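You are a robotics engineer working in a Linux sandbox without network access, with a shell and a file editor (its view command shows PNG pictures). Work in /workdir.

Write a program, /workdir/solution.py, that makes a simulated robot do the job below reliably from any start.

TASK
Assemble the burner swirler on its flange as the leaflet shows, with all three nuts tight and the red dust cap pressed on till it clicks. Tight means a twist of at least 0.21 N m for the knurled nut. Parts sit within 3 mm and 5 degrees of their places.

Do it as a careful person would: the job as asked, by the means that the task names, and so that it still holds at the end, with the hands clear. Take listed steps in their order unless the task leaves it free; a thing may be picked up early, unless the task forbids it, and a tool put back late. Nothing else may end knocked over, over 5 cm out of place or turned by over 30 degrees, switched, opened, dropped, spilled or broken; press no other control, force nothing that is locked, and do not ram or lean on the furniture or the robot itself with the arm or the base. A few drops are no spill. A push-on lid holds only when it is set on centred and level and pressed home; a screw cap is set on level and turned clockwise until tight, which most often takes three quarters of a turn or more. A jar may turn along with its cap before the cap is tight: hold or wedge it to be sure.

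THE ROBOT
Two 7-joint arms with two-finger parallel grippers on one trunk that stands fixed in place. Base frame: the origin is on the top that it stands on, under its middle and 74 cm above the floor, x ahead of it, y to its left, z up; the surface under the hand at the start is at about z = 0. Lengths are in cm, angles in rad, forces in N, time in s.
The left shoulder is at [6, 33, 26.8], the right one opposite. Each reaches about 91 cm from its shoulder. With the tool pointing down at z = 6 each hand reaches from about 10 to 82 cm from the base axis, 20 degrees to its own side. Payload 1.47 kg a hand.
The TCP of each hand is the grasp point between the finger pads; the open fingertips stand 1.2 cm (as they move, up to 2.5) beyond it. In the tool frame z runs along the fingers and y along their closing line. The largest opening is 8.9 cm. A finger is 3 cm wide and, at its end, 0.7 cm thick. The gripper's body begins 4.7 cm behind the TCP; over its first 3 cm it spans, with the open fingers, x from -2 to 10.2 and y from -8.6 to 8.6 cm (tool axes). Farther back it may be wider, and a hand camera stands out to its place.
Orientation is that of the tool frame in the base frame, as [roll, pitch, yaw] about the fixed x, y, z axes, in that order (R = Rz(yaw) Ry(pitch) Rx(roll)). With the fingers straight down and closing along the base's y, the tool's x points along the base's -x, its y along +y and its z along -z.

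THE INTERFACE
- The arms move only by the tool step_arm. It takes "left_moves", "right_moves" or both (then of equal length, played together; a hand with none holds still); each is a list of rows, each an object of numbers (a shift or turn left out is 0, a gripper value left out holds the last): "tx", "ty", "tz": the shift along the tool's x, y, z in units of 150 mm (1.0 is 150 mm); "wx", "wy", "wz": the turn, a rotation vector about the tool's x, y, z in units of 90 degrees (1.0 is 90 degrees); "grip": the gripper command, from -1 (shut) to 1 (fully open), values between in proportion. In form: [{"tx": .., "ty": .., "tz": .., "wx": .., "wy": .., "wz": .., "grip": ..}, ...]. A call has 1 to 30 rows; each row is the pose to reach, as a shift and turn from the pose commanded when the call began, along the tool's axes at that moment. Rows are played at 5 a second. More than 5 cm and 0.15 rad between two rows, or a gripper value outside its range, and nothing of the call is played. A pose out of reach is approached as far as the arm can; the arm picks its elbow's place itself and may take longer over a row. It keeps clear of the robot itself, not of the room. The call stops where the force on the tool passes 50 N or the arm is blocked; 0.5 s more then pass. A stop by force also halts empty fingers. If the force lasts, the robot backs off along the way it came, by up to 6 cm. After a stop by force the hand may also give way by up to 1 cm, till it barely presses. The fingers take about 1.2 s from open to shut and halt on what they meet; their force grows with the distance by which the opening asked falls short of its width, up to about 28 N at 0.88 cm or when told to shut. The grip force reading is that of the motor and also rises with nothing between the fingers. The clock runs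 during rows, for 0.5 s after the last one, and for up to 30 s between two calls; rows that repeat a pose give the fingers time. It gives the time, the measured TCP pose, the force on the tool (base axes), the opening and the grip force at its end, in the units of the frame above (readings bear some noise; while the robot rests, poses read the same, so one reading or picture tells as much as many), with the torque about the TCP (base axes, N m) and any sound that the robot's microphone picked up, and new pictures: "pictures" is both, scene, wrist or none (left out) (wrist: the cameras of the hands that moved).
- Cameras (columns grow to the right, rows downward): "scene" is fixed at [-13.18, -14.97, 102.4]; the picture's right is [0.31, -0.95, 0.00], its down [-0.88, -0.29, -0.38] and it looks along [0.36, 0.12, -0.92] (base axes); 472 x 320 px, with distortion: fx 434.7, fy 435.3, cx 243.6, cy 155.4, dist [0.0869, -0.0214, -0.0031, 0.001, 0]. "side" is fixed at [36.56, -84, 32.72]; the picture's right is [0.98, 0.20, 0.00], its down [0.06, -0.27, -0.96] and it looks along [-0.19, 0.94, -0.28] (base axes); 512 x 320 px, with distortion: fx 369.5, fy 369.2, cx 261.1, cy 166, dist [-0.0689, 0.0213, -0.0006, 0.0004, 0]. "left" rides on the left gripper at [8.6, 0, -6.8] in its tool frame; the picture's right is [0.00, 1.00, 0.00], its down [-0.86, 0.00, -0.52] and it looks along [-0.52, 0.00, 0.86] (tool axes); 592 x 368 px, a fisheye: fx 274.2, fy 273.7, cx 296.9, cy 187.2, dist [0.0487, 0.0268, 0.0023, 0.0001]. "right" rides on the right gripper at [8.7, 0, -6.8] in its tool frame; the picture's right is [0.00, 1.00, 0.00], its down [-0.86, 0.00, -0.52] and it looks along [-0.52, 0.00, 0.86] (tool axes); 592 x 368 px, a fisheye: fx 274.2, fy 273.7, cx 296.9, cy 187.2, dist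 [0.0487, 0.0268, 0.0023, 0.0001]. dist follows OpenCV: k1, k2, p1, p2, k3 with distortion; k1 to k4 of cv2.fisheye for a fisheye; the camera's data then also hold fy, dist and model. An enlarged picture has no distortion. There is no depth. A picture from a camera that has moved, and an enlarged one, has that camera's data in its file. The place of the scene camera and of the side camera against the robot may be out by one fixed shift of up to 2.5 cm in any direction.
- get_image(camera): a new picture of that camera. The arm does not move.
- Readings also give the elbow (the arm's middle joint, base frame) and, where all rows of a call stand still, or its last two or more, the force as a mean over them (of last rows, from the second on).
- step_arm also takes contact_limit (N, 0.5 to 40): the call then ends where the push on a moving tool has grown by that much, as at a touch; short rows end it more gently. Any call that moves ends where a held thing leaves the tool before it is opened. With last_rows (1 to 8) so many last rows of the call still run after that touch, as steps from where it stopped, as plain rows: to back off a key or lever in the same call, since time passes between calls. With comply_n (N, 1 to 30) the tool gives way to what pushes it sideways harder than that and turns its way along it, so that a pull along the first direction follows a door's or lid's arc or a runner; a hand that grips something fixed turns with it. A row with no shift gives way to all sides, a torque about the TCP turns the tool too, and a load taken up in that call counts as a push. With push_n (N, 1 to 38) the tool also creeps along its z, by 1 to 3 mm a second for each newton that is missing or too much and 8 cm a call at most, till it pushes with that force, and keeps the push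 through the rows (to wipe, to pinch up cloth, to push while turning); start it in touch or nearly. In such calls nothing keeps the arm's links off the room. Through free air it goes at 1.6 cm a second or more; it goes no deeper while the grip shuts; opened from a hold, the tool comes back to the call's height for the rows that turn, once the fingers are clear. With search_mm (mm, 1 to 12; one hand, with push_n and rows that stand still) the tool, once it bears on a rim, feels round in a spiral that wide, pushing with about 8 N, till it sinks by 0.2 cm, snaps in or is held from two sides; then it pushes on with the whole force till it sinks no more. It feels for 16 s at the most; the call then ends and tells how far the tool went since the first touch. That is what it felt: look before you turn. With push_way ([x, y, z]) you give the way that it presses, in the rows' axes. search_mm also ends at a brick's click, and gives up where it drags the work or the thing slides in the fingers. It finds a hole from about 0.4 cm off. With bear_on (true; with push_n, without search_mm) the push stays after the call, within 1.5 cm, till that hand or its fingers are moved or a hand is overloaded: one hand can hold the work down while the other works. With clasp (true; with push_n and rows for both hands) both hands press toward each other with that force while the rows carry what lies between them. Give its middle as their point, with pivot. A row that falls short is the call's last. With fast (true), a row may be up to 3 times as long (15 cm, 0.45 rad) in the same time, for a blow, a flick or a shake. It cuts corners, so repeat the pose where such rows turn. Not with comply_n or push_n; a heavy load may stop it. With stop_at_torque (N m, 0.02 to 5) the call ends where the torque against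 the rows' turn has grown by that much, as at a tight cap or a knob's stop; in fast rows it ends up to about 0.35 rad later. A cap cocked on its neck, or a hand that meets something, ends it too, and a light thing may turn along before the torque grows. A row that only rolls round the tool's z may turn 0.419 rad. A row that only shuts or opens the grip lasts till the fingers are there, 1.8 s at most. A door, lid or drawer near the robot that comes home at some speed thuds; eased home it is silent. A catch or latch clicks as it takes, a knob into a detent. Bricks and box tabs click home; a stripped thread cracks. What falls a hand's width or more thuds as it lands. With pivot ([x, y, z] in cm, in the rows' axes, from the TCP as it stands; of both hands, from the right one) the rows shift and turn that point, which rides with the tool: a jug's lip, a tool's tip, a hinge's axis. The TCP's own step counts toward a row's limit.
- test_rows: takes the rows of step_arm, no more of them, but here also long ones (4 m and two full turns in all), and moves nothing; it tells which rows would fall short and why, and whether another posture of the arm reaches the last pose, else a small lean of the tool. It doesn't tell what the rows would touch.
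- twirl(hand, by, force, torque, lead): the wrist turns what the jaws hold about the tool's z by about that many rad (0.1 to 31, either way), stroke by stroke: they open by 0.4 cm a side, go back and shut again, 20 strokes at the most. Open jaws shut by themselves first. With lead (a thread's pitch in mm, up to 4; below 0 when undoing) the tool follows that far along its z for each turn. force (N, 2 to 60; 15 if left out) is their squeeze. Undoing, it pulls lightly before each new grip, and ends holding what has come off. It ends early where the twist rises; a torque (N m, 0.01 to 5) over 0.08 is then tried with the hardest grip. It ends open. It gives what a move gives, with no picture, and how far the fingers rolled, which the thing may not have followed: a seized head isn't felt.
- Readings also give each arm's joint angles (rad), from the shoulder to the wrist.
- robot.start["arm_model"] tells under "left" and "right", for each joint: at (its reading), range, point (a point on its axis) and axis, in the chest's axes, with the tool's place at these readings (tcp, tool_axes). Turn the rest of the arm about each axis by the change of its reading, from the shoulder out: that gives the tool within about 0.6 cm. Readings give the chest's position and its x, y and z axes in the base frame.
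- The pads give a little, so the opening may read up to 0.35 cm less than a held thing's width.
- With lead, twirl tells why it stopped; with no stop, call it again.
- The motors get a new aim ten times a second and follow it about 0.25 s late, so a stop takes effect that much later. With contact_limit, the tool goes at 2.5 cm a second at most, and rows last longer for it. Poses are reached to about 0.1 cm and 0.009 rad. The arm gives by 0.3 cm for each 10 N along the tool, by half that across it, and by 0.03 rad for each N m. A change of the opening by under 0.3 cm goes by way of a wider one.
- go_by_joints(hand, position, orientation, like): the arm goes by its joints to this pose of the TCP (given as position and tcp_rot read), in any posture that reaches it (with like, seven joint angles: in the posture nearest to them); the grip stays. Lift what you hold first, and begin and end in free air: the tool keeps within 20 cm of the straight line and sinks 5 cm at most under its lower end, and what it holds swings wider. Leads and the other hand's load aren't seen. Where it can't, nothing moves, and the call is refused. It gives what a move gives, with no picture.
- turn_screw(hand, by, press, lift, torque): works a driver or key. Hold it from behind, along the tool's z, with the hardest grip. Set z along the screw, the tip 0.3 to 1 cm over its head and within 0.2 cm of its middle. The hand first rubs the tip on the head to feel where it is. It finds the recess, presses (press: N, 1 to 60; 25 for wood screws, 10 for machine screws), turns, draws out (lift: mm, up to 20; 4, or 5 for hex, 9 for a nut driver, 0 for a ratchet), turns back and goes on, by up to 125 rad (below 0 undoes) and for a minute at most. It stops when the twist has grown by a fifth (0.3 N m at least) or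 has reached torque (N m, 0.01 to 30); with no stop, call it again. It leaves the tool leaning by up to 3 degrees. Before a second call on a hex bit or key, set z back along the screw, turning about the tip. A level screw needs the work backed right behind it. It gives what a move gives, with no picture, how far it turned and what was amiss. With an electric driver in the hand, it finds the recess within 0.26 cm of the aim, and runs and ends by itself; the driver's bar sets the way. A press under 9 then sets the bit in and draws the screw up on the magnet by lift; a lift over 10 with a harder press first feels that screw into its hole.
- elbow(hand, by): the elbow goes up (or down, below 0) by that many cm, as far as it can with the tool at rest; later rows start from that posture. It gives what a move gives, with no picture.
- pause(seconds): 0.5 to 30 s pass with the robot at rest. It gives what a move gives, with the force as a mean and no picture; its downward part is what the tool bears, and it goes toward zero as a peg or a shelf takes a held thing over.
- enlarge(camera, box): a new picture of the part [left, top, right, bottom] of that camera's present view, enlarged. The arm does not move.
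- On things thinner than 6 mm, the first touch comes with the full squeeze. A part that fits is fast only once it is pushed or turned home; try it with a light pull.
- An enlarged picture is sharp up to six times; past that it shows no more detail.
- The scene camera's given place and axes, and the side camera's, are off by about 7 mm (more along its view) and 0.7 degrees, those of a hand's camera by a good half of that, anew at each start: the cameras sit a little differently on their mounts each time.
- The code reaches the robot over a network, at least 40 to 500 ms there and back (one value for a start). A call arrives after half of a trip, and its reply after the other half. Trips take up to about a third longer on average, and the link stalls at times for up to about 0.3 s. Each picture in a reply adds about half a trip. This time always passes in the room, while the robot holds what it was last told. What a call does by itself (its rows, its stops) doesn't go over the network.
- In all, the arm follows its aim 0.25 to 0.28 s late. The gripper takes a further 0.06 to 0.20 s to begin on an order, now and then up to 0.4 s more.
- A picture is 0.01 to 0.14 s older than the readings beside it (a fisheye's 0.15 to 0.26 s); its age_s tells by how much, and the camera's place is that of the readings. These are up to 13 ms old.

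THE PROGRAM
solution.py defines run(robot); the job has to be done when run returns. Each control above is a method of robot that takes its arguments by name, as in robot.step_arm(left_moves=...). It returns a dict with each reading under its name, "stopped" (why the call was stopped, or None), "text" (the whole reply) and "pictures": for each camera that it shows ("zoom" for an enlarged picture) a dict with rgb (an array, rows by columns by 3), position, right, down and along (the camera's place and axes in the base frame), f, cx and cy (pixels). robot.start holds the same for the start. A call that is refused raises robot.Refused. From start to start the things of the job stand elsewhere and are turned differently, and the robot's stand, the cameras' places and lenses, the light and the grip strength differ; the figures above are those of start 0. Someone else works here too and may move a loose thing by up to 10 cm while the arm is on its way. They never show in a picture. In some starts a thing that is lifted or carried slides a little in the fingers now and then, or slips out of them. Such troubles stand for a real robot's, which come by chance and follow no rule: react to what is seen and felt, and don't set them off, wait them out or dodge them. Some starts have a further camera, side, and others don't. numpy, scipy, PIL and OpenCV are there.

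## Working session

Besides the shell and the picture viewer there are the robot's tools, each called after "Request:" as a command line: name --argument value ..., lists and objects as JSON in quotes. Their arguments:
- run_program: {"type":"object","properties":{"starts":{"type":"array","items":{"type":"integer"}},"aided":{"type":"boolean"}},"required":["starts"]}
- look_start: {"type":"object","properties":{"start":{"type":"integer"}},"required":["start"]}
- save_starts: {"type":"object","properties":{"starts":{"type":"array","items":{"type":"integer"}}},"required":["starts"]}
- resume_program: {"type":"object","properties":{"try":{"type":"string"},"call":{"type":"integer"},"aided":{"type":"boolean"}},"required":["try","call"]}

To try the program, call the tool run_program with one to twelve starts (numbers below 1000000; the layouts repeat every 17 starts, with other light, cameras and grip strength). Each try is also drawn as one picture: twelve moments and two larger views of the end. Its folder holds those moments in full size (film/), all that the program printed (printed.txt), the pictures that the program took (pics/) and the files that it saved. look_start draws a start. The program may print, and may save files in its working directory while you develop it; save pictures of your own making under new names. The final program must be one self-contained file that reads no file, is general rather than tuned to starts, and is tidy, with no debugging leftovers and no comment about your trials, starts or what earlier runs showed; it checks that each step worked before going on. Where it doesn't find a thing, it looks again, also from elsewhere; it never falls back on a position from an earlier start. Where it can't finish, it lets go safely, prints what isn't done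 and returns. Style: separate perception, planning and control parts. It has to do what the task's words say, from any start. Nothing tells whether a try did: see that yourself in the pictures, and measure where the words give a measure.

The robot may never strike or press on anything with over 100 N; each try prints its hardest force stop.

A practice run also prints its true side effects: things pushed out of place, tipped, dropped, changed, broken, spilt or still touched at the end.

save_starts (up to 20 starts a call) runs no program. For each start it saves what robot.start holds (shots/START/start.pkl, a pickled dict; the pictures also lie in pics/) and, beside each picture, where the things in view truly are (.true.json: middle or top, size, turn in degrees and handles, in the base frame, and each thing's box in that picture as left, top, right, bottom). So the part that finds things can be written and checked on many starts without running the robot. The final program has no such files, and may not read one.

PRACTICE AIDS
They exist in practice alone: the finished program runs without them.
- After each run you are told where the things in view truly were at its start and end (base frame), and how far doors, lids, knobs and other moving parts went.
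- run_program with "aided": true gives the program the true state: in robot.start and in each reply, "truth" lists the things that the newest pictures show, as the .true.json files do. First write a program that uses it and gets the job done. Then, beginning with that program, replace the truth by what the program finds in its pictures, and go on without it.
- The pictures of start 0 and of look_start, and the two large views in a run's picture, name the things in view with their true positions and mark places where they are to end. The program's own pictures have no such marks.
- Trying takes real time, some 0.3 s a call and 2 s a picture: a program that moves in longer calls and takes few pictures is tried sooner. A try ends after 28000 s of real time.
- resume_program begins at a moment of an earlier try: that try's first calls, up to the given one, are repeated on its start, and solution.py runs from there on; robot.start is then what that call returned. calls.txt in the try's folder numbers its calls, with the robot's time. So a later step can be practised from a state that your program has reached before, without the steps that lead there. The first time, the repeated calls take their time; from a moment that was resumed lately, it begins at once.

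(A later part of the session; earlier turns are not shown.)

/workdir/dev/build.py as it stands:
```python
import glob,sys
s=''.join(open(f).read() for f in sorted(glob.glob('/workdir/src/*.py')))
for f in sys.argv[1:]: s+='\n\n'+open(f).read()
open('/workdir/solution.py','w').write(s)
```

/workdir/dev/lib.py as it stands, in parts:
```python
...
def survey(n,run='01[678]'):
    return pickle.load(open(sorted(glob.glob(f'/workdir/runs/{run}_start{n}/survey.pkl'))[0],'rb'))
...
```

```bash
cd /workdir; cat src/60_skills.py src/70_job.py; cat dev/f_trace.py dev/f_drops.py dev/lib.py dev/drops.py dev/ed.py
```

```text
# ======================================================================
# Control: taking, fitting, tightening and pressing
# ======================================================================

CLEAR = 0.5         # the share of a thing's edges that a picture must show
PITCH = 0.125       # of the studs' thread
NUT_RUN = 0.85      # how far a nut goes down from where it is set on
TIGHT = 0.23        # N m, with a margin for the reading's noise


def frame_round(T, radius, height):
    return apply(T, (circle(radius, 0, 12) + circle(radius, height, 12)).points)


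def reach_of(kind):
    """The radius that a close picture of a part has to take in."""
    return np.linalg.norm(kind.shape.points[:, :2], axis=1).max() + 0.5


def sight(hand, spot, close, also=()):
    """Corrects the pose of a spot's thing from a picture of all of it, or from a close one of the spot.

    also: further points that the picture is to show."""
    thing, kind = spot.thing, spot.thing.kind
    covered = hand.load and hand.load.kind is COVER
    local = close and kind in (FLANGE, RACK) and not covered
    frame = frame_round(spot.pose(), 4.3, 3.0) if local else frame_round(thing.T, reach_of(kind) + 0.7 * (not close), kind.height)
    view = hand.look(np.vstack([frame, *also]))
    if hand.load:
        sight_load(hand, view)
    reach = 0.35 if close else 1.0
    turn = 0.0 if local or not kind.period else 0.03 if covered else reach / kind.radius
    T, quality = locate(view, thing.shape(), thing.T, reach, turn, hand.screens(thing), spot.place[:3, 3] + 2 * UP if local else None)
    if quality < CLEAR:
        raise Missing(thing)
    thing.T = T


def sight_load(hand, view):
    """Corrects the pose of the held part, which may have slid, tipped or turned in the fingers."""
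    load, kind = hand.load, hand.load.kind
    T = view.tool @ load.T
    if kind is COVER:
        T = T @ standing(0, 0, 0, wrap(yaw_of(locate(view, kind.shape, T, 0.6, 0.3)[0]) - yaw_of(T)))
    T, quality = locate_freely(view, kind.shape, T, (-1.6, 0.45), 0.05)
    if quality < CLEAR:
        raise Failed(f"the {kind.name} does not show clearly in the fingers")
    load.T = inverse(view.tool) @ T


def come_down(hand, visit, kind, opening):
    """Brings the open fingers round a part, with one look from over it and one from just above."""
    spot = visit.spot
    hand.grip(opening)
    hand.travel(visit.q)
    sight(hand, spot, close=False)
    if not hand.move(visit.tool(kind.height - kind.tips + 1.0), 0.6, contact_limit=6):
        raise Missing(spot.thing)
    sight(hand, spot, close=True)
    hand.centre(visit.tool(), 0.11)
    hand.lift(-hand.height_over(visit.tool()), 0.35, contact_limit=5)
    if hand.height_over(visit.tool()) > 0.3:
        raise Missing(spot.thing)


def take(hand, visit, kind):
    """Grips a part, sees how it lies in the fingers while it still stands, and lifts it."""
    come_down(hand, visit, kind, kind.width + kind.play)
    hand.grip(0)
    if not hand.holds(kind):
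        raise Missing(visit.spot.thing)
    expected = inverse(hand.tool()) @ visit.spot.pose()
    expected[1, 3] = 0
    view = hand.look(frame_round(hand.tool() @ expected, reach_of(kind), kind.height))
    T, quality = locate(view, kind.shape, view.tool @ expected, 0.25, 0.03 * bool(kind.period))
    hand.load = Thing(kind, inverse(view.tool) @ T if quality > CLEAR else expected)
    hand.rig.room.remove(visit.spot)
    hand.lift(1.5, 0.75)
    hand.lift(visit.rise - 1.5)


def line_up(hand, visit, close):
    """Corrects a visit from one picture of the held part and its seat."""
    kind = hand.load.kind
    sight(hand, visit.spot, close, [frame_round(hand.tool() @ hand.load.T, reach_of(kind), kind.height)])
    visit.grasp = inverse(hand.load.T)


def push_home(hand, visit):
    """Lowers the held part onto its seat, feeling round for it where it catches; returns whether it got there."""
    def home():
        hand.settle()
        return hand.height_over(visit.tool()) < 0.18

    hand.lift(-hand.height_over(visit.tool()) - 0.1, 0.2, contact_limit=5)
    for width in (2, 4):
        if home():
            return True
        hand.feel_in(width, 18 if hand.load.kind is CAP else 9)
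    return home()


def put(hand, seats):
    """Fits the held part to one of seats, lets it go and checks it; returns that seat."""
    kind = hand.load.kind
    visit = plan_put(hand, hand.load, seats)
    if not visit:
        raise Failed(f"the {hand.name} hand cannot bring the {kind.name} to its place")
    hand.travel(visit.q)
    line_up(hand, visit, close=False)
    for _ in range(4):
        hand.move(visit.tool(kind.entry + 0.6), 0.6, contact_limit=6)
        line_up(hand, visit, close=True)
        hand.centre(visit.tool(), 0.06)
        if push_home(hand, visit):
            break
        hand.lift(kind.entry + 0.6 - hand.height_over(visit.tool()), 0.3)
    else:
        raise Failed(f"the {kind.name} does not go into its place")
    hand.load = None
    hand.grip(kind.width + RELEASE)
    hand.lift(visit.rise)
    check_seated(hand, visit.spot, kind)
    visit.spot.thing.carries.append((kind, visit.spot.place))
    return visit.spot


def check_seated(hand, spot, kind):
    """Checks in a picture that a part stands at a spot of the flange."""
    expected = spot.pose()
    others = Thing(FLANGE, spot.thing.T, [(held, at) for held, at in spot.thing.carries
                                          if held is not kind or apart(at, spot.place) > 0.1])
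    view = hand.look(frame_round(expected, reach_of(kind) + 0.3, kind.height))
    T, quality = locate_freely(view, kind.shape, expected, (-0.3, 1.25), 0.15, others.solid())
    miss = apply(T, kind.height / 2 * UP) - apply(expected, kind.height / 2 * UP)
    if quality < CLEAR:
        raise Dropped(kind, expected)
    if np.hypot(*miss[:2]) > 0.3 or abs(miss[2] + 0.1) > 0.45 or lean_of(T) > 0.1:
        raise Askew(Thing(kind, T))


def tighten(rig, spot):
    """Runs a nut down its stud, stroke by stroke, and tightens it till it bears the twist that is asked for."""
    hand, visit, roll = plan_strokes(rig.hands, spot)
    come_down(hand, visit, NUT, NUT.width + RELEASE)
    hand.lift(0.1 - NUT_RUN, 0.3)
    middle = visit.tool(0.1 - NUT_RUN)

    def stroke(angle, step, torque=None):
        """Returns whether the nut stood that torque."""
        hand.roll(-roll - wrap(yaw_of(middle) - yaw_of(hand.aim)), sink=hand.aim[2, 3] - middle[2, 3])
        hand.centre(pose(middle[:3, 3], hand.aim[:3, :3]), 0.14)
        hand.grip(0)
        if not hand.holds(NUT):
            raise Failed("the nut is not between the fingers")
        limit = {"stop_at_torque": torque + max(0.0, -float(hand.reading("moment")[2]))} if torque else {}
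        stopped = hand.roll(angle, step, 0.04 + PITCH * angle / (2 * PI), **limit)
        hand.grip(NUT.width + RELEASE)
        return "torque" in str(stopped)

    for _ in range(int(1.5 * PI * NUT_RUN / PITCH / roll)):
        if stroke(2 * roll, 0.41, 0.12):
            break
    else:
        raise Failed("the nut turns without coming tight")
    for _ in range(6):
        for _ in range(2):
            stroke(min(2 * roll, 1.64), 0.41)
        if stroke(0.6, 0.025, TIGHT):
            break
    else:
        raise Failed("the nut does not bear the twist that is asked for")
    hand.roll(-wrap(yaw_of(middle) - yaw_of(hand.aim)))
    hand.lift(visit.rise)
    rig.room.remove(spot)
    spot.thing.carries.append((NUT, raised(spot.place, -NUT_RUN)))
    check_seated(hand, Spot(spot.thing, raised(spot.place, -NUT_RUN)), NUT)


def press_cap(rig, spot):
    """Presses the cap home with the shut fingertips."""
    hand, visit = plan_press(rig.hands, spot)
    hand.grip(0)
    hand.travel(visit.q)
    hand.move(visit.tool(1.5), 0.6, contact_limit=6)
    hand.lift(-hand.height_over(visit.tool()) - 1.0, 0.1, contact_limit=25)
    hand.settle()
    hand.lift(visit.rise)
    check_seated(hand, spot, CAP)


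# ======================================================================
# The job
# ======================================================================

def back_off(hand):
    """Takes a hand that is down among the parts straight up, clear of them."""
    if not hand.load and hand.opening() < 8 and hand.reading("finger_force") > 5:
        hand.grip(hand.opening() + RELEASE)
    foot = hand.aim[2, 3] - 7
    if foot < OVER_FLANGE:
        hand.lift(min(OVER_FLANGE - foot, 7), 1.5)


def fit_one(rig, kind, seats):
    """Fits one part to one of seats; returns that seat."""
    flange = seats[0].thing
    for _ in range(6):
        hand = next((hand for hand in rig.hands if hand.load), None)
        try:
            if not hand:
                if not rig.room.supply(kind):
                    rig.room.things.append(search(rig, kind, flange.T)[0])
                hand, pick, _ = plan_transfer(rig.hands, kind, rig.room.supply(kind), seats)
                take(hand, pick, kind)
            return put(hand, seats)
        except Missing as trouble:
            print(f"{trouble}; looking for it")
            back_off(hand)
            find_again(rig, trouble.thing)
        except Askew as trouble:
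            print(f"{trouble}; taking it again")
            rig.room.things.append(trouble.thing)
        except Dropped as trouble:
            print(f"{trouble}; looking for it")
            back_off(hand)
            hand.grip(8.9)
            rig.room.things.append(search(rig, kind, trouble.T)[0])
    raise Failed(f"the {kind.name} could not be fitted")


def free_seats(flange, kind, places):
    return [Spot(flange, place) for place in places
            if not any(held is kind and apart(at, place) < 0.1 for held, at in flange.carries)]


def assemble(rig):
    flange = rig.room.of_kind(FLANGE)[0]
    for kind, places in STEPS:
        while seats := free_seats(flange, kind, places):
            seat = fit_one(rig, kind, seats)
            if kind is NUT:
                tighten(rig, seat)
            if kind is CAP:
                press_cap(rig, seat)
    for hand in rig.hands:
        hand.make_way(np.array([[*flange.T[:3, 3] + z * UP, 12] for z in (5, 15)]))


def run(robot):
    rig = Rig(robot)
    try:
        survey(rig)
        assemble(rig)
    except Failed as trouble:
        print(f"Not done: {trouble}.")
_real_run=run
def run(robot):
    import pickle,time,traceback,sys
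    G=globals(); log=[]; rigs=[]; truth={}; t0=time.time()
    np.set_printoptions(precision=2,suppress=True,linewidth=200)
    out=open('trace.txt','w')
    def say(*a): print('%6.1f'%rigs[0].readings['clock'] if rigs else '',*a,file=out,flush=True)
    def caller(k=2):
        f=sys._getframe(k); n=[]
        while f and len(n)<4:
            if f.f_code.co_name not in('wrapped','<listcomp>','<genexpr>','<lambda>'): n.append(f.f_code.co_name)
            f=f.f_back
        return n
    def wrap_(owner,name,after,before=None):
        real=G[name] if owner is None else getattr(owner,name)
        def wrapped(*a,**k):
            if before: before(*a,**k)
            r=real(*a,**k); after(r,*a,**k); return r
        if owner is None: G[name]=wrapped
        else: setattr(owner,name,wrapped)
    nothing=lambda *a,**k:None
    wrap_(Rig,'__init__',lambda r,s,*a:rigs.append(s))
    last={}
    def on_call(r,s,control,**a):
        last['n']=last.get('n',0)+1
        if r.get('truth'): last['truth']=r['truth']
        if r.get('heard'): say('HEARD',r['heard'],control,'call',last['n'])
        if r.get('stopped') and 'contact_limit' not in a and 'stop_at_torque' not in a: say('STOPPED',control,r['stopped'][:150])
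        if r.get('pictures'): last['pic']=list(r['pictures'].values())[0]
    wrap_(Rig,'call',on_call)
    def on_look(v,hand,points=None):
        v.index=len(log); pic={k:x for k,x in last['pic'].items() if k!='rgb'}
        pic['jpg']=cv2.imencode('.jpg',last['pic']['rgb'][:,:,::-1],[1,97,cv2.IMWRITE_JPEG_SAMPLING_FACTOR,cv2.IMWRITE_JPEG_SAMPLING_FACTOR_444])[1]
        log.append(dict(pic=pic,hand=hand.name,tool=v.tool,opening=v.opening,mount=hand.camera.mount,blue=hand.camera.blue,robot=v.robot,by=caller(),call=last['n'],
            things=[(t.kind.name,t.T,[(k.name,p) for k,p in t.carries]) for t in hand.rig.room.things],load=hand.load and (hand.load.kind.name,hand.load.T),truth=last.get('truth'),fits=[],
            table=(hand.rig.room.table,hand.rig.room.size),clock=hand.rig.readings['clock']))
    wrap_(Hand,'look',on_look)
    def on_locate(r,view,shape,T,*a,**k):
        by=caller()
        if 'calibrate_hand' in by: return
        d=(r[0]-T)[:3,3]; dy=wrap(yaw_of(r[0])-yaw_of(T))
        log[view.index]['fits'].append((by[0],T,r[0],r[1]))
        say('  see #%d %s/%s q=%.2f d=%s yaw %.3f lean %.3f'%(view.index,by[0],by[1],r[1],d,dy,lean_of(r[0])))
    wrap_(None,'locate',on_locate); wrap_(None,'locate_freely',on_locate)
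    wrap_(None,'calibrate',lambda r,c,*a:say('calibrated q=%.2f'%r[1],r[0][:2,3]))
    def state(rig):
        return dict(table=rig.room.table,size=rig.room.size,clutter=rig.room.clutter,fixtures=(rig.room.fixtures.drums,rig.room.fixtures.blocks),call=last['n'],resting={h.name:h.resting for h in rig.hands},
          things=[(t.kind.name,t.T,[(k.name,p) for k,p in t.carries]) for t in rig.room.things],cams={h.name:(h.camera.mount,h.camera.blue) for h in rig.hands},readings={k:v for k,v in rig.readings.items() if k not in('pictures','truth')})
    states=[]
    def on_survey(r,rig): say('survey',[(t.kind.name.split()[-1],t.T[:2,3].round(1).tolist()) for t in rig.room.things])
    wrap_(None,'survey',on_survey)
    wrap_(None,'plan_transfer',lambda r,hands,kind,*a:say('== %s: %s at %s tilt %.0f heading %.0f cost %.1f %.1f call %d'%(kind.name,r[0].name,r[1].spot.pose()[:2,3],np.degrees(np.arcsin(r[1].grasp[2,0])),np.degrees(yaw_of(r[1].tool())),r[1].cost,r[2].cost,last['n'])),
          lambda hands,*a:states.append(state(hands[0].rig)))
    wrap_(None,'plan_strokes',lambda r,*a:say('== tighten: %s roll %.1f cost %.1f call %d'%(r[0].name,r[2],r[1].cost,last['n'])))
    def on_centre(r,h,T,*a):
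        if caller()[0]!='stroke': say('  centred',(h.tool()-T)[:2,3],'calls',last['n']-last['c'])
    wrap_(Hand,'centre',on_centre,lambda *a:last.update(c=last['n']))
    def on_lift(r,h,height,step=3,**k):
        if 'contact_limit' in k: say('  %s by %.2f limit %s ->'%(caller()[0],height,k['contact_limit']),'ok' if r else 'stop',h.tool()[:3,3],'F',h.reading('force'))
    wrap_(Hand,'lift',on_lift)
    wrap_(Hand,'feel_in',lambda r,h,*a:say('  felt',a,h.tool()[:3,3],h.reading('force'),h.rig.readings['stopped'],[(k,v) for k,v in h.rig.readings.items() if not k.startswith(('left','right','chest','clock','text','stopped','pictures','truth'))]))
    wrap_(None,'push_home',lambda r,h,v:say('  home' if r else '  NOT HOME','over %.2f'%h.height_over(v.tool()),'off',(h.tool()-v.tool())[:2,3],'F',h.reading('force'),'w',h.opening()))
    wrap_(Hand,'grip',lambda r,h,w:say('  shut',h.opening(),h.reading('finger_force')) if w==0 and caller()[0]!='stroke' else None)
    def on_turn(r,h,angle,step=0,sink=0,**k):
        if step: say('  stroke %.2f/%.2f lim %.2f turned %.2f'%(angle,step,k.get('stop_at_torque',0),(last['yaw']-yaw_of(h.tool())+.3)%(2*PI)-.3),'STOP' if r else '',h.tool()[:3,3],'F',h.reading('force'),'M %.2f w %.2f'%(h.reading('moment')[2],h.opening()))
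    wrap_(Hand,'roll',on_turn,lambda h,*a,**k:last.update(yaw=yaw_of(h.tool())))
    def on_fail(r,s,*a):
        say('FAILED-RAISED',s,caller(3))
        if rigs[0].room.mapped():
            f=sys._getframe(2); states.append(dict(state(rigs[0]),failed=str(s),trail={h.name:h.trail for h in rigs[0].hands},
                                local={k:v for k,v in f.f_locals.items() if isinstance(v,(np.ndarray,float,int,str))}))
    Failed.__init__=(lambda real:lambda s,*a:(real(s,*a),on_fail(None,s))[0])(Exception.__init__)
    if 'RESUME' in G:
        import base64,zlib
        st0,S=pickle.loads(zlib.decompress(base64.b85decode(RESUME)))
        class Proxy:
            start={**st0,**{k:v for k,v in robot.start.items() if k not in('pictures','arm_model')}}
            def __getattr__(s,k): return getattr(real_robot,k)
        for p in st0['pictures'].values(): p['rgb']=np.zeros(p['rgb'],np.uint8)
        real_robot,robot=robot,Proxy()
        K={k.name:k for k in (FLANGE,RACK,VANE,CONE,NOZZLE,COVER,NUT,RING,CAP)}
        def restore(rig):
            last['n']=S['call']
            rig.readings=S['readings']
            rig.room=Room(S['table'],S['size'],Shape(drums=S['fixtures'][0],blocks=S['fixtures'][1]),S['clutter'],[Thing(K[n],T,[(K[k],p) for k,p in c]) for n,T,c in S['things']])
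            for h in rig.hands: h.camera.mount,h.camera.blue=S['cams'][h.name]; h.aim=h.tool(); h.resting=S.get('resting',{}).get(h.name,False)
        G['survey']=restore
    try: _real_run(robot)
    except Exception as e: traceback.print_exc(file=out); print('CRASH',repr(e)[:100],[f.name for f in traceback.extract_tb(e.__traceback__) if f.name!='wrapped'][-4:])
    finally:
        pickle.dump(dict(start={k:v for k,v in (FULLSTART if 'FULLSTART' in G else robot.start).items()},log=log,states=states),open('trace.pkl','wb'))
        print('calls',last['n'],'real %.0f'%(time.time()-t0))
        say('END calls %d pictures %d cpu %.0f real %.0f'%(last['n'],len(log),time.process_time(),time.time()-t0))
def assemble(rig):
    import pickle
    flange=rig.room.of_kind(FLANGE)[0]; rng=np.random.default_rng(int(abs(flange.T[0,3])*1e4)); notes=[]
    for _ in range(rng.integers(2,6)):
        try: fit_one(rig,VANE,free_seats(flange,VANE,SLOTS))
        except Failed as e: print('skip',e); break
    def truth(kind):
        r=rig.robot.get_image(camera='scene'); word={VANE:'vane',CONE:'cone',NOZZLE:'nozzle',NUT:'nut',CAP:'cap',RING:'ring'}[kind]
        return [np.array(t['centre']) for t in r.get('truth',[]) if word in t['name']]
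    on_flange=0
    for kind,where in ((CONE,0),(NOZZLE,0),(NUT,0),(CAP,0),(VANE,'way'),(VANE,'flange'),(VANE,'source')):
        if not where: where='flange' if rng.random()<0.2 and not on_flange else 'source'
        on_flange+=where=='flange'
        hand=None
        try:
            seats=free_seats(flange,kind,dict(STEPS)[kind])
            supply=[s for s in rig.room.supply(kind) if not hasattr(s.thing,'dropped')] or [Spot(r,p) for r in rig.room.of_kind(RACK) for k,p in r.carries if k is kind]
            hand,pick,put_=plan_transfer(rig.hands,kind,supply,seats)
            take(hand,pick,kind)
            if where!='source':
                if where=='flange':
                    hand.travel(put_.q); hand.move(moved(hand.aim,np.r_[rng.uniform(-2,2,2),0]))
                else:
                    hand.lift(3); hand.move(moved(hand.aim,(flange.T-hand.aim)[:3,3]*[1,1,0]*rng.uniform(.2,.5)))
            else:
                hand.move(hand.aim@twist(np.r_[rng.uniform(-.7,.7,2),0,rng.normal(0,.08 if kind is VANE else .25,2),0]))
            at=hand.tool()@hand.load.T; before=truth(kind); hand.load=None
            hand.grip(8.9); hand.lift(5); hand.rig.call('pause',seconds=1.0)
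        except (Failed,rig.robot.Refused) as e:
            print('skip',kind.name,e)
            if hand:
                hand.load=None; hand.grip(8.9); back_off(hand)
            continue
        def place_for(p):
            h=min(rig.hands,key=lambda h:np.linalg.norm(p[:2]-h.arm.shoulder[:2]))
            out=(p-h.arm.shoulder)*[1,1,0]
            return h,h.arm.shoulder*[1,1,0]+unit(out)*np.clip(np.linalg.norm(out),22,58)
        try:
            h,p=place_for(at[:3,3]); wide=circle_round(h,p+24*UP,(135,45,-45,-135))
            word=kind.name.split()[-1]
            seen=[np.array(t['centre']) for t in list(rig.robot.get_image(camera='scene').get('truth',[]))+list(rig.robot.get_image(camera=h.name).get('truth',[])) if word in t['name']]
            known=[apply(s.T,s.kind.height/2*UP) for s in rig.room.things if s.kind is kind]+[apply(s.T@pl,k.height/2*UP) for s in rig.room.things for k,pl in s.carries if k is kind]
            new=[c for c in seen if all(np.linalg.norm(c-k)>0.8 for k in known)]
            c=min(new,key=lambda c:np.linalg.norm(c[:2]-at[:2,3])) if new else None
            if c is None and kind is CAP:
                top=TopView(wide,rig.room.table,rig.room.size,0.3,rig.room.fixtures); f=top.find(CAP,1,rig.feet)
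                c=f[0].T[:3,3]+0.8*UP if f else None
            close=[]
            if c is not None:
                h,p=place_for(c); close=circle_round(h,p+(c[2]+13)*UP,(-135,-45,45,135),frame_round(pose(c-2*UP),4,4))
                t=Thing(kind,pose(c-kind.height/2*UP)); t.dropped=True; rig.room.things.append(t)
            notes.append(dict(kind=kind.name,where=where,at=at,centre=c,wide=[v.index for v in wide],close=[v.index for v in close]))
            print(kind.name,where,at[:3,3].round(1),None if c is None else c.round(1))
            pickle.dump(notes,open('drops.pkl','wb'))
        except Failed as e: print('skip views',e)
import glob,pickle,sys,time
for _f in sorted(glob.glob('/workdir/src/*.py')): exec(compile(open(_f).read(),_f,'exec'))
np.set_printoptions(precision=2,suppress=True,linewidth=170)
def rundir(n): return glob.glob(f'/workdir/runs/{n:03d}_*')[0]
def sheet(ims,cols,w=None,path='/workdir/tmp/a.png'):
    if w: ims=[cv2.resize(i,(w,int(i.shape[0]*w/i.shape[1])),interpolation=cv2.INTER_AREA) for i in ims]
    H=max(i.shape[0] for i in ims); W=max(i.shape[1] for i in ims); rows=-(-len(ims)//cols)
    o=np.zeros((rows*H,cols*W,3),np.uint8)
    for k,i in enumerate(ims): o[k//cols*H:k//cols*H+i.shape[0],k%cols*W:k%cols*W+i.shape[1]]=i if i.ndim==3 else i[...,None]
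    cv2.imwrite(path,o[:,:,::-1])
def survey(n,run='01[678]'):
    return pickle.load(open(sorted(glob.glob(f'/workdir/runs/{run}_start{n}/survey.pkl'))[0],'rb'))
SURVEYS=list(range(17))+[17,19,23,33]
def readtool(r,h): return pose(r[h+'_position'],Rotation.from_euler('xyz',r[h+'_tcp_rot']).as_matrix())
def load_views(n,run='01[678]'):
    d=survey(n,run); st=d['start']
    cams={h:Camera(st['pictures'][h],readtool(st,h)) for h in HANDS}
    arms={h:Arm(st['arm_model'][h],st['chest position']) for h in HANDS}
    views=[]
    for e in d['log']:
        r=e['readings']; h=e['hand']
        v=View(e['pic'],cams[h],readtool(r,h),r[h+'_opening']); v.hand=h; v.tag=e['tag']
        v.robot=np.vstack([pole_balls()]+[body_balls(arms[k],np.array(r[k+'_joint angles']),r[k+'_opening']) for k in HANDS])
        views.append(v)
    for h in HANDS: cams[h].blue=table_blueness([v for v in views if v.hand==h and v.tag=='s1'])
    return d,cams,arms,views
def truth_of(d,name): return [t for t in d['truth'] if name in t['name']]
def peak(tv,kind,inside):
    s,y=tv.match(kind,inside); i=np.unravel_index(s.argmax(),s.shape)
    return standing(*tv.place(i),yaw_of(tv.T)+y[i]),s[i]
def draw(view,pts,im=None,col=(0,255,0),r=1):
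    im=np.ascontiguousarray(view.rgb.astype(np.uint8)) if im is None else im
    ok=view.shows(pts)
    for p in view.pixels(pts[ok]): cv2.circle(im,(int(p[0]*16),int(p[1]*16)),int(r*16),col,-1,cv2.LINE_AA,4)
    return im
def wire(shape):
    out=[]
    for M,h in shape.blocks:
        for ax in range(3):
            o=[a for a in range(3) if a!=ax]
            for s1 in(-1,1):
                for s2 in(-1,1):
                    p=np.zeros((40,3)); p[:,ax]=np.linspace(-h[ax],h[ax],40); p[:,o[0]]=s1*h[o[0]]; p[:,o[1]]=s2*h[o[1]]; out.append(apply(M,p))
    return np.vstack(out)
def calibrated(n,run):
    d,cams,arms,views=load_views(n,run)
    room,top=map_room(views[:8],KIT[:1]); F=room.things[0].T
    for h in HANDS:
        vs=[v for v in views if v.hand==h and v.tag=='cal']
        if vs:
            best=max([locate(v,FLANGE.shape,F,1.2,PI/3) for v in vs[:2]],key=lambda f:f[1])
            calibrate(cams[h],vs,FLANGE.shape,best[0])
    return d,cams,arms,[v for v in views if v.tag!='cal']

NAMES={'burner flange':FLANGE,'hub cone':CONE,'fuel nozzle':NOZZLE,'outlet cover':COVER,'copper seal ring':RING,'knurled nut':NUT}
def report(d,room):
    out=[]
    for th in room.things:
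        ts=[t for t in d['truth'] if NAMES.get(t['name']) is th.kind]
        e=min([np.linalg.norm(th.T[:2,3]-t['centre'][:2]) for t in ts],default=9)
        out.append('%s %.2f %s'%(th.kind.name.split()[-1],getattr(th,'score',0),'%.1f'%e if e<2 else th.T[:2,3].round(1)))
    return ' | '.join(out)
KINDS={k.name:k for k in (FLANGE,RACK,VANE,CONE,NOZZLE,COVER,NUT,RING,CAP)}
def trace(run,start=None):
    f=glob.glob(f'/workdir/runs/{run:03d}_start{start if start is not None else "*"}/trace.pkl')[0]
    return pickle.load(open(f,'rb'))
def things_of(l): return [Thing(KINDS[n],T,[(KINDS[k],p) for k,p in c]) for n,T,c in l]
def view_of(d,i):
    e=d['log'][i]; st=d['start']; h=e['hand']
    cam=Camera(st['pictures'][h],readtool(st,h)); cam.mount=e['mount']; cam.blue=e['blue']
    pic=dict(e['pic']); pic['rgb']=cv2.imdecode(pic['jpg'],1)[:,:,::-1]
    v=View(pic,cam,e['tool'],e['opening'],e['robot']); v.e=e; v.things=things_of(e['things']); v.load=e['load'] and Thing(KINDS[e['load'][0]],e['load'][1]); return v
def overlay(v,load=True):
    im=np.ascontiguousarray(v.rgb.astype(np.uint8))
    for by,T0,T,q in v.e['fits']:
        if by=='sight_load': sh=v.load.kind.shape
        else:
            c=[t for t in v.things if np.allclose(t.T,T0)]
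            sh=c[0].shape() if c and by!='check_seated' else [t for t in v.things if t.kind is FLANGE][0].carries[-1][0].shape
        o=Outline(v,sh,T); im=draw(v,apply(T,o.points),im,(0,255,0) if by!='sight_load' else (255,0,255),1.0)
    return im
def held_truth(e):
    ts=[t for t in e['truth'] or [] if np.linalg.norm(np.array(t['centre'])-e['tool'][:3,3])<5.0]
    return min(ts,key=lambda t:np.linalg.norm(np.array(t['centre'])-e['tool'][:3,3]),default=None)
exec(open('/workdir/dev/lib.py').read())
def cases():
    for f in sorted(glob.glob('/workdir/runs/026_start*/drops.pkl')):
        s=int(f.split('start')[1].split('/')[0]); d=trace(26,s)
        for k,n in enumerate(pickle.load(open(f,'rb'))): yield s,k,d,n
import glob
def sub(prefix,a,b,n=1):
    path=glob.glob(f'/workdir/src/{prefix}*.py')[0] if not prefix.startswith(('dev','/')) else prefix
    s=open(path).read(); assert a in s,(path,a); open(path,'w').write(s.replace(a,b,n))
def between(prefix,a,b,new):
    """replace from the start of a up to (not including) b"""
    path=glob.glob(f'/workdir/src/{prefix}*.py')[0]
    s=open(path).read(); i=s.index(a); j=s.index(b,i) if b else len(s); open(path,'w').write(s[:i]+new+s[j:])
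```

```bash
cd /workdir; for s in 0 2 16; do echo == $s; tail -8 runs/025_start$s/trace.txt | cut -c1-220; tail -6 runs/025_start$s/calls.txt | cut -c1-330; done; cat dev/t_plan.py
```

```text
== 0
1077.2   stroke 3.28/0.41 lim 0.12 turned 1.87 STOP [23.92 12.62  8.63] F [0.  1.3 0.2] M -0.12 w 2.76
1085.2   stroke 1.64/0.41 lim 0.00 turned 1.64  [23.87 12.58  8.49] F [-1.9  0.2  1.4] M 0.14 w 2.72
1091.5   stroke 1.64/0.41 lim 0.00 turned 1.63  [23.92 12.63  8.55] F [-0.3  1.   1.8] M 0.12 w 2.75
1099.6   stroke 0.60/0.03 lim 0.27 turned 0.13 STOP [23.87 12.54  8.51] F [0.1 0.1 1.5] M -0.06 w 2.77
1104.3   see #122 check_seated/tighten q=1.00 d=[0.03 0.06 0.1 ] yaw -0.000 lean 0.042
1104.3 == nut: right at [ 15.  -31.3] tilt -28 heading 0 cost 6.7 0.6 call 716
1114.7 FAILED-RAISED the right arm refuses that posture ['follow_route', 'travel', 'come_down', 'take']
1114.7 END calls 724 pictures 123 cpu 91 real 1818
751 1109.9 s go_by_joints
752 1111.0 s go_by_joints
753 1111.9 s go_by_joints
754 1112.9 s go_by_joints
755 1113.8 s go_by_joints
756 1114.7 s go_by_joints
== 2
1208.5   stroke 3.28/0.41 lim 0.12 turned 1.77 STOP [38.15 23.36  8.62] F [ 0.4 -1.3  0. ] M -0.15 w 2.74
1216.2   stroke 1.64/0.41 lim 0.00 turned 1.64  [38.09 23.53  8.57] F [0.  0.1 0.5] M 0.21 w 2.77
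1223.3   stroke 1.64/0.41 lim 0.00 turned 1.63  [38.14 23.48  8.58] F [0.1 0.6 0.2] M 0.18 w 2.75
1239.2   stroke 0.60/0.03 lim 0.33 turned 0.53 STOP [38.06 23.44  8.56] F [ 0.4  1.8 -0.8] M -0.12 w 2.77
1244.0   see #122 check_seated/tighten q=0.96 d=[0.   0.05 0.05] yaw 0.000 lean 0.006
1244.0 == nut: left at [ 9.6 25.1] tilt -28 heading -68 cost 6.8 0.5 call 725
1257.6 FAILED-RAISED the left arm refuses that posture ['follow_route', 'travel', 'come_down', 'take']
1257.6 END calls 733 pictures 123 cpu 93 real 1928
760 1250.7 s go_by_joints
761 1252.1 s go_by_joints
762 1253.5 s go_by_joints
763 1255.0 s go_by_joints
764 1256.3 s go_by_joints
765 1257.6 s go_by_joints
== 16
1347.8   stroke 1.64/0.41 lim 0.00 turned 1.64  [26.6  18.37  8.61] F [-0.6  0.5  0.2] M -0.04 w 2.74
1362.8   stroke 0.60/0.03 lim 0.29 turned 0.59  [26.58 18.43  8.61] F [-0.7  0.7 -0.4] M 0.20 w 2.77
1369.7   stroke 1.64/0.41 lim 0.00 turned 1.64  [26.63 18.36  8.69] F [-2.9  0.3  0.1] M -0.06 w 2.76
1377.4   stroke 1.64/0.41 lim 0.00 turned 1.64  [26.59 18.37  8.62] F [-0.9 -1.2  1.3] M -0.07 w 2.74
1387.9   stroke 0.60/0.03 lim 0.23 turned 0.19 STOP [26.63 18.33  8.69] F [-0.8  0.6  0.2] M -0.13 w 2.74
1393.4   see #136 check_seated/tighten q=0.95 d=[0.09 0.08 0.25] yaw 0.001 lean 0.048
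1393.4 FAILED-RAISED no hand can bring the nut to its place ['plan_transfer', 'fit_one', 'assemble', 'run']
1393.4 END calls 820 pictures 137 cpu 95 real 2056
847 1387.9 s step_arm
848 1389.3 s step_arm
849 1390.9 s step_arm
850 1392.2 s step_arm
851 1393.4 s pause
852 1393.8 s enlarge
from lib import *
class FakeRobot: pass
def rig_for(n,run='01[678]'):
    d,cams,arms,views=load_views(n,run)
    r=FakeRobot(); r.start=d['start']; rig=Rig(r)
    views=[v for v in views if v.tag!='cal']
    rig.room,top=map_room(views,rig.feet,KIT)
    room=rig.room
    for rack in room.of_kind(RACK): rack.carries=[(VANE,p) for p in POCKETS]
    for t in room.things:
        if t.kind.period: top.orient(t)
    return d,rig
if __name__=='__main__':
  for n in map(int,sys.argv[1:]):
    d,rig=rig_for(n); room=rig.room; F=room.of_kind(FLANGE)[0]
    tv=[t for t in d['truth'] if 'vane' in t['name']]
    ev=max(min(np.linalg.norm(s.pose()[:2,3]-t['centre'][:2]) for s in room.supply(VANE)) for t in tv) if tv and room.supply(VANE) else -1
    tc=truth_of(d,'cover'); ec=(np.degrees(yaw_of(room.of_kind(COVER)[0].T))-tc[0]['yaw']+60)%120-60 if tc and room.of_kind(COVER) else -99
    out=['%d vane err %.1f cover yaw %.0f'%(n,ev,ec)]; t0=time.time()
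    for kind,places in STEPS:
        seats=[Spot(F,p) for p in places]; s=kind.name.split()[-1]+':'
        while seats:
            try: hand,pick,put=plan_transfer(rig.hands,kind,room.supply(kind),seats)
            except Failed as e: s+=' FAIL(%d)'%len(room.supply(kind)); seats.pop(); continue
            tilt=np.degrees(np.arcsin(pick.grasp[2,0]))
            s+=' %s%s'%(hand.name[0],'%+.0f'%tilt if abs(tilt)>1 else '')+('(%.0f,%.0f)'%(pick.cost,put.cost) if max(pick.cost,put.cost)>2.5 else '')
            o=hand.other()
            for v in (pick,put):
                b=hand.balls(v.q); need=np.vstack([b,b-[0,0,8,0]]); r=plan_rest(o.planner(),o.arm.upright(0,-.8,2.3,0),need); ob=body_balls(o.arm,r,8.9,False); g=ball_gaps(ob[None,:,:3],ob[:,3],need)[0]
                if g<5: s+='<gap %.1f>'%g
            room.remove(pick.spot); seats.remove(put.spot); F.carries.append((kind,put.spot.place))
            if kind is NUT:
                try: h,v,turn=plan_strokes(rig.hands,Spot(F,raised(put.spot.place,-0.85))); s+='[%s%.1f c%.0f]'%(h.name[0],turn,v.cost)
                except Failed: s+='[FAIL]'
        out.append(s)
    print(' '.join(out),'%.0fs'%(time.time()-t0),flush=True)
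```

```bash
cd /workdir; cat dev/resume.py; cat > tmp/hard.py <<'E'
exec(open('/workdir/dev/lib.py').read())
import os
for n in range(17):
    d=survey(n)
    out=[]
    for t in d['truth']:
        if 'vane' in t['name']: continue
        c=np.array(t['centre'][:2]); r=min(np.linalg.norm(c-[6,33]),np.linalg.norm(c-[6,-33]))
        if r<17 or np.linalg.norm(c)<14: out.append('%s %s r%.1f'%(t['name'].split()[-1],c.round(1),r))
    print(n,out)
E
python3 tmp/hard.py; ls runs | awk -F_ '{print $1}' | uniq -c | tail -8; grep -h "^ *[0-9.]* == " runs/025_start{8,9,14}/trace.txt | grep -v "tilt 0\|tighten\|tilt -0"
```

```text
# python3 dev/resume.py RUN START CALL [extra footers] : builds solution.py that resumes from the state saved at that call
import sys,glob,pickle,zlib,base64,subprocess
run,start,call=map(int,sys.argv[1:4])
d=pickle.load(open(glob.glob(f'/workdir/runs/{run:03d}_start{start}/trace.pkl')[0],'rb'))
S=[s for s in d['states'] if s['call']==call][0]
st={k:v for k,v in d['start'].items() if k!='truth'}
st['pictures']={h:{**p,'rgb':p['rgb'].shape} for h,p in st['pictures'].items()}
open('/workdir/tmp/f_resume.py','w').write('RESUME=%r\n'%base64.b85encode(zlib.compress(pickle.dumps((st,S)))).decode())
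subprocess.run(['python3','/workdir/dev/build.py','/workdir/tmp/f_resume.py',*sys.argv[4:],'/workdir/dev/f_trace.py'])
0 ['ring [ 1.7 23.7] r10.2', 'nut [  1.6 -18.8] r14.9', 'nut [ 15.  -31.4] r9.1']
1 ['nut [ 5.7 -9.9] r23.1', 'nut [17.  22.4] r15.3']
2 ['cone [ 4.7 45.3] r12.4', 'nut [ 9.8 24.9] r8.9']
3 ['nozzle [16.7 28.9] r11.5', 'ring [14.1 47.5] r16.6']
4 []
5 []
6 ['nut [-7.3 -4. ] r31.9', 'nut [ 17.  -26.2] r12.9']
7 ['nut [ 14.9 -26.9] r10.8', 'nut [  9.4 -19.7] r13.7']
8 ['nut [14.  24.7] r11.5']
9 ['nut [ 21.8 -30.2] r16.0']
10 []
11 []
12 ['nut [ 20.5 -34.3] r14.6']
13 []
14 ['ring [ 6.5 46.3] r13.3']
15 []
16 ['nut [-8.3  3.1] r33.1']
      4 019
      2 020
      1 021
      1 022
      3 023
      8 024
     12 025
     12 026
1053.9 == nut: right at [13.7  24.41] tilt -20 heading -45 cost 2.3 0.9 call 681
1214.8 == dust cap: left at [ 14.1 -25. ] tilt -20 heading 45 cost 3.0 0.5 call 831
 322.7 == vane: left at [25.91 39.44] tilt -12 heading 3 cost 1.9 1.3 call 182
 362.0 == vane: left at [26.15 35.84] tilt -12 heading 3 cost 1.8 1.3 call 211
 435.6 == vane: left at [20.21 44.47] tilt -12 heading 3 cost 2.7 2.6 call 265
 489.9 == vane: left at [20.42 40.89] tilt -12 heading 3 cost 3.0 2.6 call 295
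 524.2 == vane: left at [20.63 37.3 ] tilt -12 heading 2 cost 3.3 3.8 call 322
1217.8 == copper ring: left at [ 6.6 46.7] tilt -20 heading 90 cost 3.9 0.7 call 810
1258.3 == dust cap: left at [ 10.2 -21.7] tilt -20 heading 68 cost 1.8 0.3 call 839
```

```bash
cd /workdir; export OMP_NUM_THREADS=1; (cd dev; timeout 550 python3 t_plan.py 0 2 6 16 7 > ../tmp/p1.txt 2>&1 & timeout 550 python3 t_plan.py 8 9 11 14 1 > ../tmp/p2.txt 2>&1; wait); cat tmp/p1.txt tmp/p2.txt | cut -c1-420
```

```text
0 vane err 0.3 cover yaw 0 vane: r r r r r(3,2)<gap 4.9> r-12 r-20 r-28 r-20(4,2)<gap 4.4> cone: r(1,3) nozzle: l+12(3,1) cover: l nut: l<gap 4.7>[r1.6 c1] r(4,1)[r1.6 c1] r-28(7,1)[r1.2 c2] ring: r-28(4,1) cap: l 14s
2 vane err 0.7 cover yaw 0 vane: r l l(3,1) l(3,2) l(3,2) l-12 l+12 l-12 l+12(3,3) cone: l-20(4,2) nozzle: l-20 cover: r nut: r[l1.6 c1] l[l1.6 c1] l-28(6,1)[r1.6 c1] ring: l cap: l 16s
6 vane err 0.6 cover yaw -0 vane: l l l l l l l l l cone: l(4,2) nozzle: l cover: r nut: r[r1.6 c1] l-12<gap 4.9>[l1.6 c1] l-36(9,1)[r1.6 c1] ring: l cap: l(3,1) 11s
16 vane err 0.6 cover yaw -0 vane: r r r l l r l l l(2,3) cone: r nozzle: r cover: l nut: l[l1.6 c1] r(4,1)<gap 4.1>[r1.6 c1] FAIL(1) ring: l cap: l 9s
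7 vane err 0.6 cover yaw 0 vane: r(3,1)<gap 4.5> r(4,1)<gap 4.4> l(4,2) l-12(3,1) l-12(3,2) l-12(4,2) l-20(3,2) l-20(3,2) r-28 cone: l(1,3) nozzle: l(2,3) cover: r nut: l[l1.6 c1] l-12[r1.6 c1] r-28(4,1)<gap 5.0>[r1.6 c1] ring: l(3,2) cap: l 18s
8 vane err 0.5 cover yaw 1 vane: l l l l l l l l l cone: l nozzle: r cover: r nut: l[r1.6 c1] r[r1.6 c1] r-20(3,1)<gap 5.0>[r1.6 c1] ring: l cap: l(3,1) 12s
9 vane err 0.9 cover yaw 0 vane: l l l l l l(2,3) l(2,3) l(2,3) l+12 cone: l nozzle: l cover: r nut: l[l1.6 c1] l[r1.6 c1] r[r1.6 c1] ring: l cap: l-20(3,1)<gap 4.8> 11s
11 vane err 0.4 cover yaw 0 vane: l l l l l l l l l cone: l nozzle: r-20(4,1) cover: l nut: l[l1.6 c1] l[r1.6 c1] r-12[r1.6 c1] ring: l-12(4,1) cap: l 12s
14 vane err 0.7 cover yaw -0 vane: l l(3,2) l(3,2) l+12 l(4,3) l-20 l-12(3,3) l-20 l-12(3,4) cone: l(2,4) nozzle: l(1,3) cover: r(3,1) nut: r[r1.6 c1] l[l1.6 c1] r[r1.6 c3] ring: l-20(4,1) cap: l-20 18s
1 vane err 0.2 cover yaw 0 vane: l l l l l l l l l cone: l nozzle: r cover: l nut: l[l1.6 c1] r[l1.6 c1] l(3,2)[r1.6 c1] ring: l cap: r 13s
```

```bash
cd /workdir; cat dev/t_loose.py dev/t_places.py; sed -n '/def find/,/^def /p' src/25_survey.py; grep -h "HEARD\|== dust" runs/025_start{4,8,9,12,14,15}/trace.txt | cut -c1-100; grep -A22 "== dust" runs/025_start9/trace.txt | cut -c1-170
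```

```text
exec(open('/workdir/dev/drops.py').read())
sel=sys.argv[1:]; EXACT='exact' in sel
out={}; ims=[]; rng=np.random.default_rng(0); last=None
for s,k,d,n in cases():
    if s!=last: found=[]; last=s
    if not n['close'] or sel and not any(x in (n['kind'].split()[-1],f'{s}.{k}',str(s)) for x in sel): continue
    kind=KINDS[n['kind']]; vs=[view_of(d,i) for i in n['close']]
    things=[t for t in vs[0].things if abs(t.T[2,3])<1e-6 and t.kind in(FLANGE,RACK,COVER)]+found
    known=sum((t.solid() for t in things),Shape())
    t0=time.time(); T,q=locate_anyhow(vs,kind,n['centre']+rng.uniform(-1,1,3)*(not EXACT),0.25 if EXACT else 2.0+.2*kind.size(),known)
    th=Thing(kind,T); found.append(th); out[s,k]=T
    print(f'{s}.{k}',kind.name.split()[-1],len(vs),'q%.2f err %.2f lean %.0f %.0fs'%(q,np.linalg.norm(th.middle()-n['centre']),np.degrees(lean_of(T)),time.time()-t0),flush=True)
    v=vs[0]; im=cv2.resize(draw(v,apply(T,Outline(v,kind.shape,T).points),r=3),(180,180),interpolation=cv2.INTER_AREA); cv2.putText(im,f'{s}.{k}',(2,14),0,.5,(255,255,0),1); ims.append(im)
sheet(ims,10,path='/workdir/tmp/l_%s.png'%'_'.join(sel)); pickle.dump(out,open('/workdir/tmp/loose_%s.pkl'%'_'.join(sel),'wb'))
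exec(open('/workdir/dev/drops.py').read())
import itertools
GT={}
for f in glob.glob('/workdir/tmp/loose_exact*.pkl'): GT.update(pickle.load(open(f,'rb')))
last=None; row_=[]
feet=[Thing(POLE_FOOT,pose())]+[Thing(ARM_FOOT,standing(6,y)) for y in(33,-33)]
for s,k,d,n in cases():
    if s!=last: found=[]; last=s; print(' | '.join(row_),flush=True); row_=[]
    if not n['close'] or sys.argv[1:] and str(s) not in sys.argv[1:]: continue
    kind=KINDS[n['kind']]; vs=[view_of(d,i) for i in n['wide']]; S=d['states'][0]
    room=Room(S['table'],S['size'],Shape(drums=S['fixtures'][0],blocks=S['fixtures'][1]),S['clutter'])
    things=[t for t in vs[0].things if t.T[2,3]==0 and all(np.linalg.norm(t.middle()-f.middle())>.5 for f in found)]+found+feet
    known=sum((t.solid() for t in things),Shape()); t0=time.time()
    ps=list(itertools.islice(likely_places(vs,room,kind,known,n['at'][:3,3]),8))
    ok=[i for i,(p,sc) in enumerate(ps) if np.abs(p-n['centre']).max()<2.4]
    row_.append(f'{s}.{k} {kind.name.split()[-1]} '+('#%d e%.1f %.0f/%.0f'%(ok[0],np.abs(ps[ok[0]][0]-n['centre']).max(),1e3*ps[ok[0]][1],1e3*ps[1 if ok[0]==0 and len(ps)>1 else 0][1]) if ok else 'NONE')+(' '+str(ps[0][0].round()) if ps and (not ok or ok[0]) else ''))
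    found.append(Thing(kind,GT[s,k]))
print(' | '.join(row_),'%.1fs'%(time.time()-t0))
    def find(self, kind, count, known=()):
        """Up to count things of a kind, other than those known. Small ones are not sought at large, unknown ones."""
        score, yaw = self.match(kind)
        if kind.colour:
            score[self.clutter(known) < kind.radius + 2.5] = 0
        found = []
        while len(found) < count:
            for thing in [*known, *found]:
                score[thing.kind.footprint(apply(inverse(thing.T), self.cells)) < 0.5 * min(kind.radius, 3)] = 0
                score[np.linalg.norm(self.cells - thing.T[:3, 3], axis=-1) < thing.kind.hole + 1] = 0
                if thing.kind is COVER and thing in known:
                    score[thing.solid().distance(self.cells) < 0.5] = 0
            index = np.unravel_index(score.argmax(), self.shape)
            if score[index] < (0.15 if kind.colour else 0.35):
                break
            found.append(Thing(kind, standing(*self.place(index), yaw_of(self.T) + yaw[index])))
        return found

    def best_view(self, thing):
        near = np.linalg.norm(self.cells - thing.T[:3, 3], axis=-1) < thing.kind.radius
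        return self.views[self.details[:, near].mean(1).argmax()]

    def orient(self, thing):
        """Finds how a thing that is not round is turned; of turns that look alike, the least is taken."""
        kind, view = thing.kind, self.best_view(thing)
        starts, turn = ((0, PI), 0.12) if kind.oblong else ((0,), kind.period / 2)
        thing.T = max((locate(view, thing.shape(), thing.T @ standing(0, 0, 0, yaw), 1.2, turn) for yaw in starts),
                      key=lambda fit: fit[1])[0]

    def wanting(self, screens):
        """Points of the table, 3 cm apart, that no view shows well enough, and how much detail they lack."""
        step = int(3 / self.cell)
        points, detail = self.cells[::step, ::step], self.detail[::step, ::step]
        wanted = (detail < ENOUGH_DETAIL) & (screens.distance(points) > 1.5)
        return points[wanted], ENOUGH_DETAIL - detail[wanted]

    def clutter(self, known):
        """At each cell, the distance to the large covered areas that the known things do not account for."""
        covered = (self.bare < 0.5) & (self.detail > 0)
        for thing in known:
            covered &= thing.kind.footprint(apply(inverse(thing.T), self.cells)) > 1.5
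        square = np.ones((int(7 / self.cell) | 1,) * 2)
        covered = cv2.morphologyEx(covered.astype(np.uint8), cv2.MORPH_OPEN, square)
        return np.minimum(cv2.distanceTransform(1 - covered, cv2.DIST_L2, 5), 99 / self.cell) * self.cell


def surroundings(table, size):
1406.6 == dust cap: left at [ 27.32 -21.78] tilt 0 heading 158 cost 0.9 1.3 call 896
1441.7 HEARD snap step_arm call 921
1274.8 == dust cap: left at [ -4.58 -11.95] tilt 0 heading -90 cost 2.8 0.5 call 826
1323.6 HEARD snap step_arm call 856
1214.8 == dust cap: left at [ 14.1 -25. ] tilt -20 heading 45 cost 3.0 0.5 call 831
1260.7 HEARD snap step_arm call 860
1702.2 == dust cap: left at [ 11.4 -17.8] tilt 0 heading -158 cost 0.8 0.5 call 870
1753.3 HEARD snap step_arm call 897
1258.3 == dust cap: left at [ 10.2 -21.7] tilt -20 heading 68 cost 1.8 0.3 call 839
1310.7 HEARD snap step_arm call 872
1399.4 == dust cap: left at [ 34.8 -29.2] tilt 0 heading -158 cost 1.0 0.4 call 863
1448.1 HEARD snap step_arm call 893
1214.8 == dust cap: left at [ 14.1 -25. ] tilt -20 heading 45 cost 3.0 0.5 call 831
1223.8   see #132 sight/come_down q=1.00 d=[-0.06  0.07  0.  ] yaw 0.000 lean 0.000
1228.2   see #133 sight/come_down q=0.97 d=[ 0.01 -0.    0.  ] yaw 0.000 lean 0.000
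1228.2   centred [-0.02 -0.06] calls 0
1230.4   come_down by -2.27 limit 5 -> ok [ 13.87 -25.06   2.88] F [-0.4  0.2 -0.6]
1232.3   shut 5.14 22.7
1233.4   see #134 take/fit_one q=0.80 d=[-0.01 -0.02  0.  ] yaw 0.000 lean 0.000
1244.9   see #135 sight_load/sight q=0.68 d=[0.02 0.   0.08] yaw 0.000 lean 0.016
1244.9   see #135 sight/line_up q=0.75 d=[0.06 0.03 0.  ] yaw -0.001 lean 0.000
1248.2   see #136 sight_load/sight q=0.73 d=[ 0.01 -0.01  0.02] yaw -0.000 lean 0.002
1248.2   see #136 sight/line_up q=0.81 d=[0.06 0.13 0.  ] yaw 0.000 lean 0.000
1251.3   centred [-0.03 -0.  ] calls 3
1254.1   push_home by -1.84 limit 5 -> stop [30.33 20.77 10.77] F [-0.4  0.5  0.9]
1260.7 HEARD snap step_arm call 860
1260.7 STOPPED step_arm stopped in row 3 (left hand): it sank and bears again, or is held from two sides; the commanded pose is now the measured one
1260.7   felt (2, 18) [30.32 20.79 10.56] [-0.9  0.3  0.4] stopped in row 3 (left hand): it sank and bears again, or is held from two sides; the commanded pose is now the
1261.8   home over -0.02 off [ 0.04 -0.03] F [ 0.3 -0.1 -0.6] w 5.14
1264.9   see #137 check_seated/put q=0.94 d=[-0.01 -0.08 -0.  ] yaw -0.000 lean 0.019
1267.3   shut 0.01 17.8
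1276.3   press_cap by -2.48 limit 25 -> stop [30.44 20.82 11.81] F [-0.5  0.4  1.2]
1279.5   see #138 check_seated/press_cap q=1.00 d=[-0.03 -0.05  0.03] yaw 0.001 lean 0.067
1281.7 END calls 874 pictures 139 cpu 94 real 2019
```

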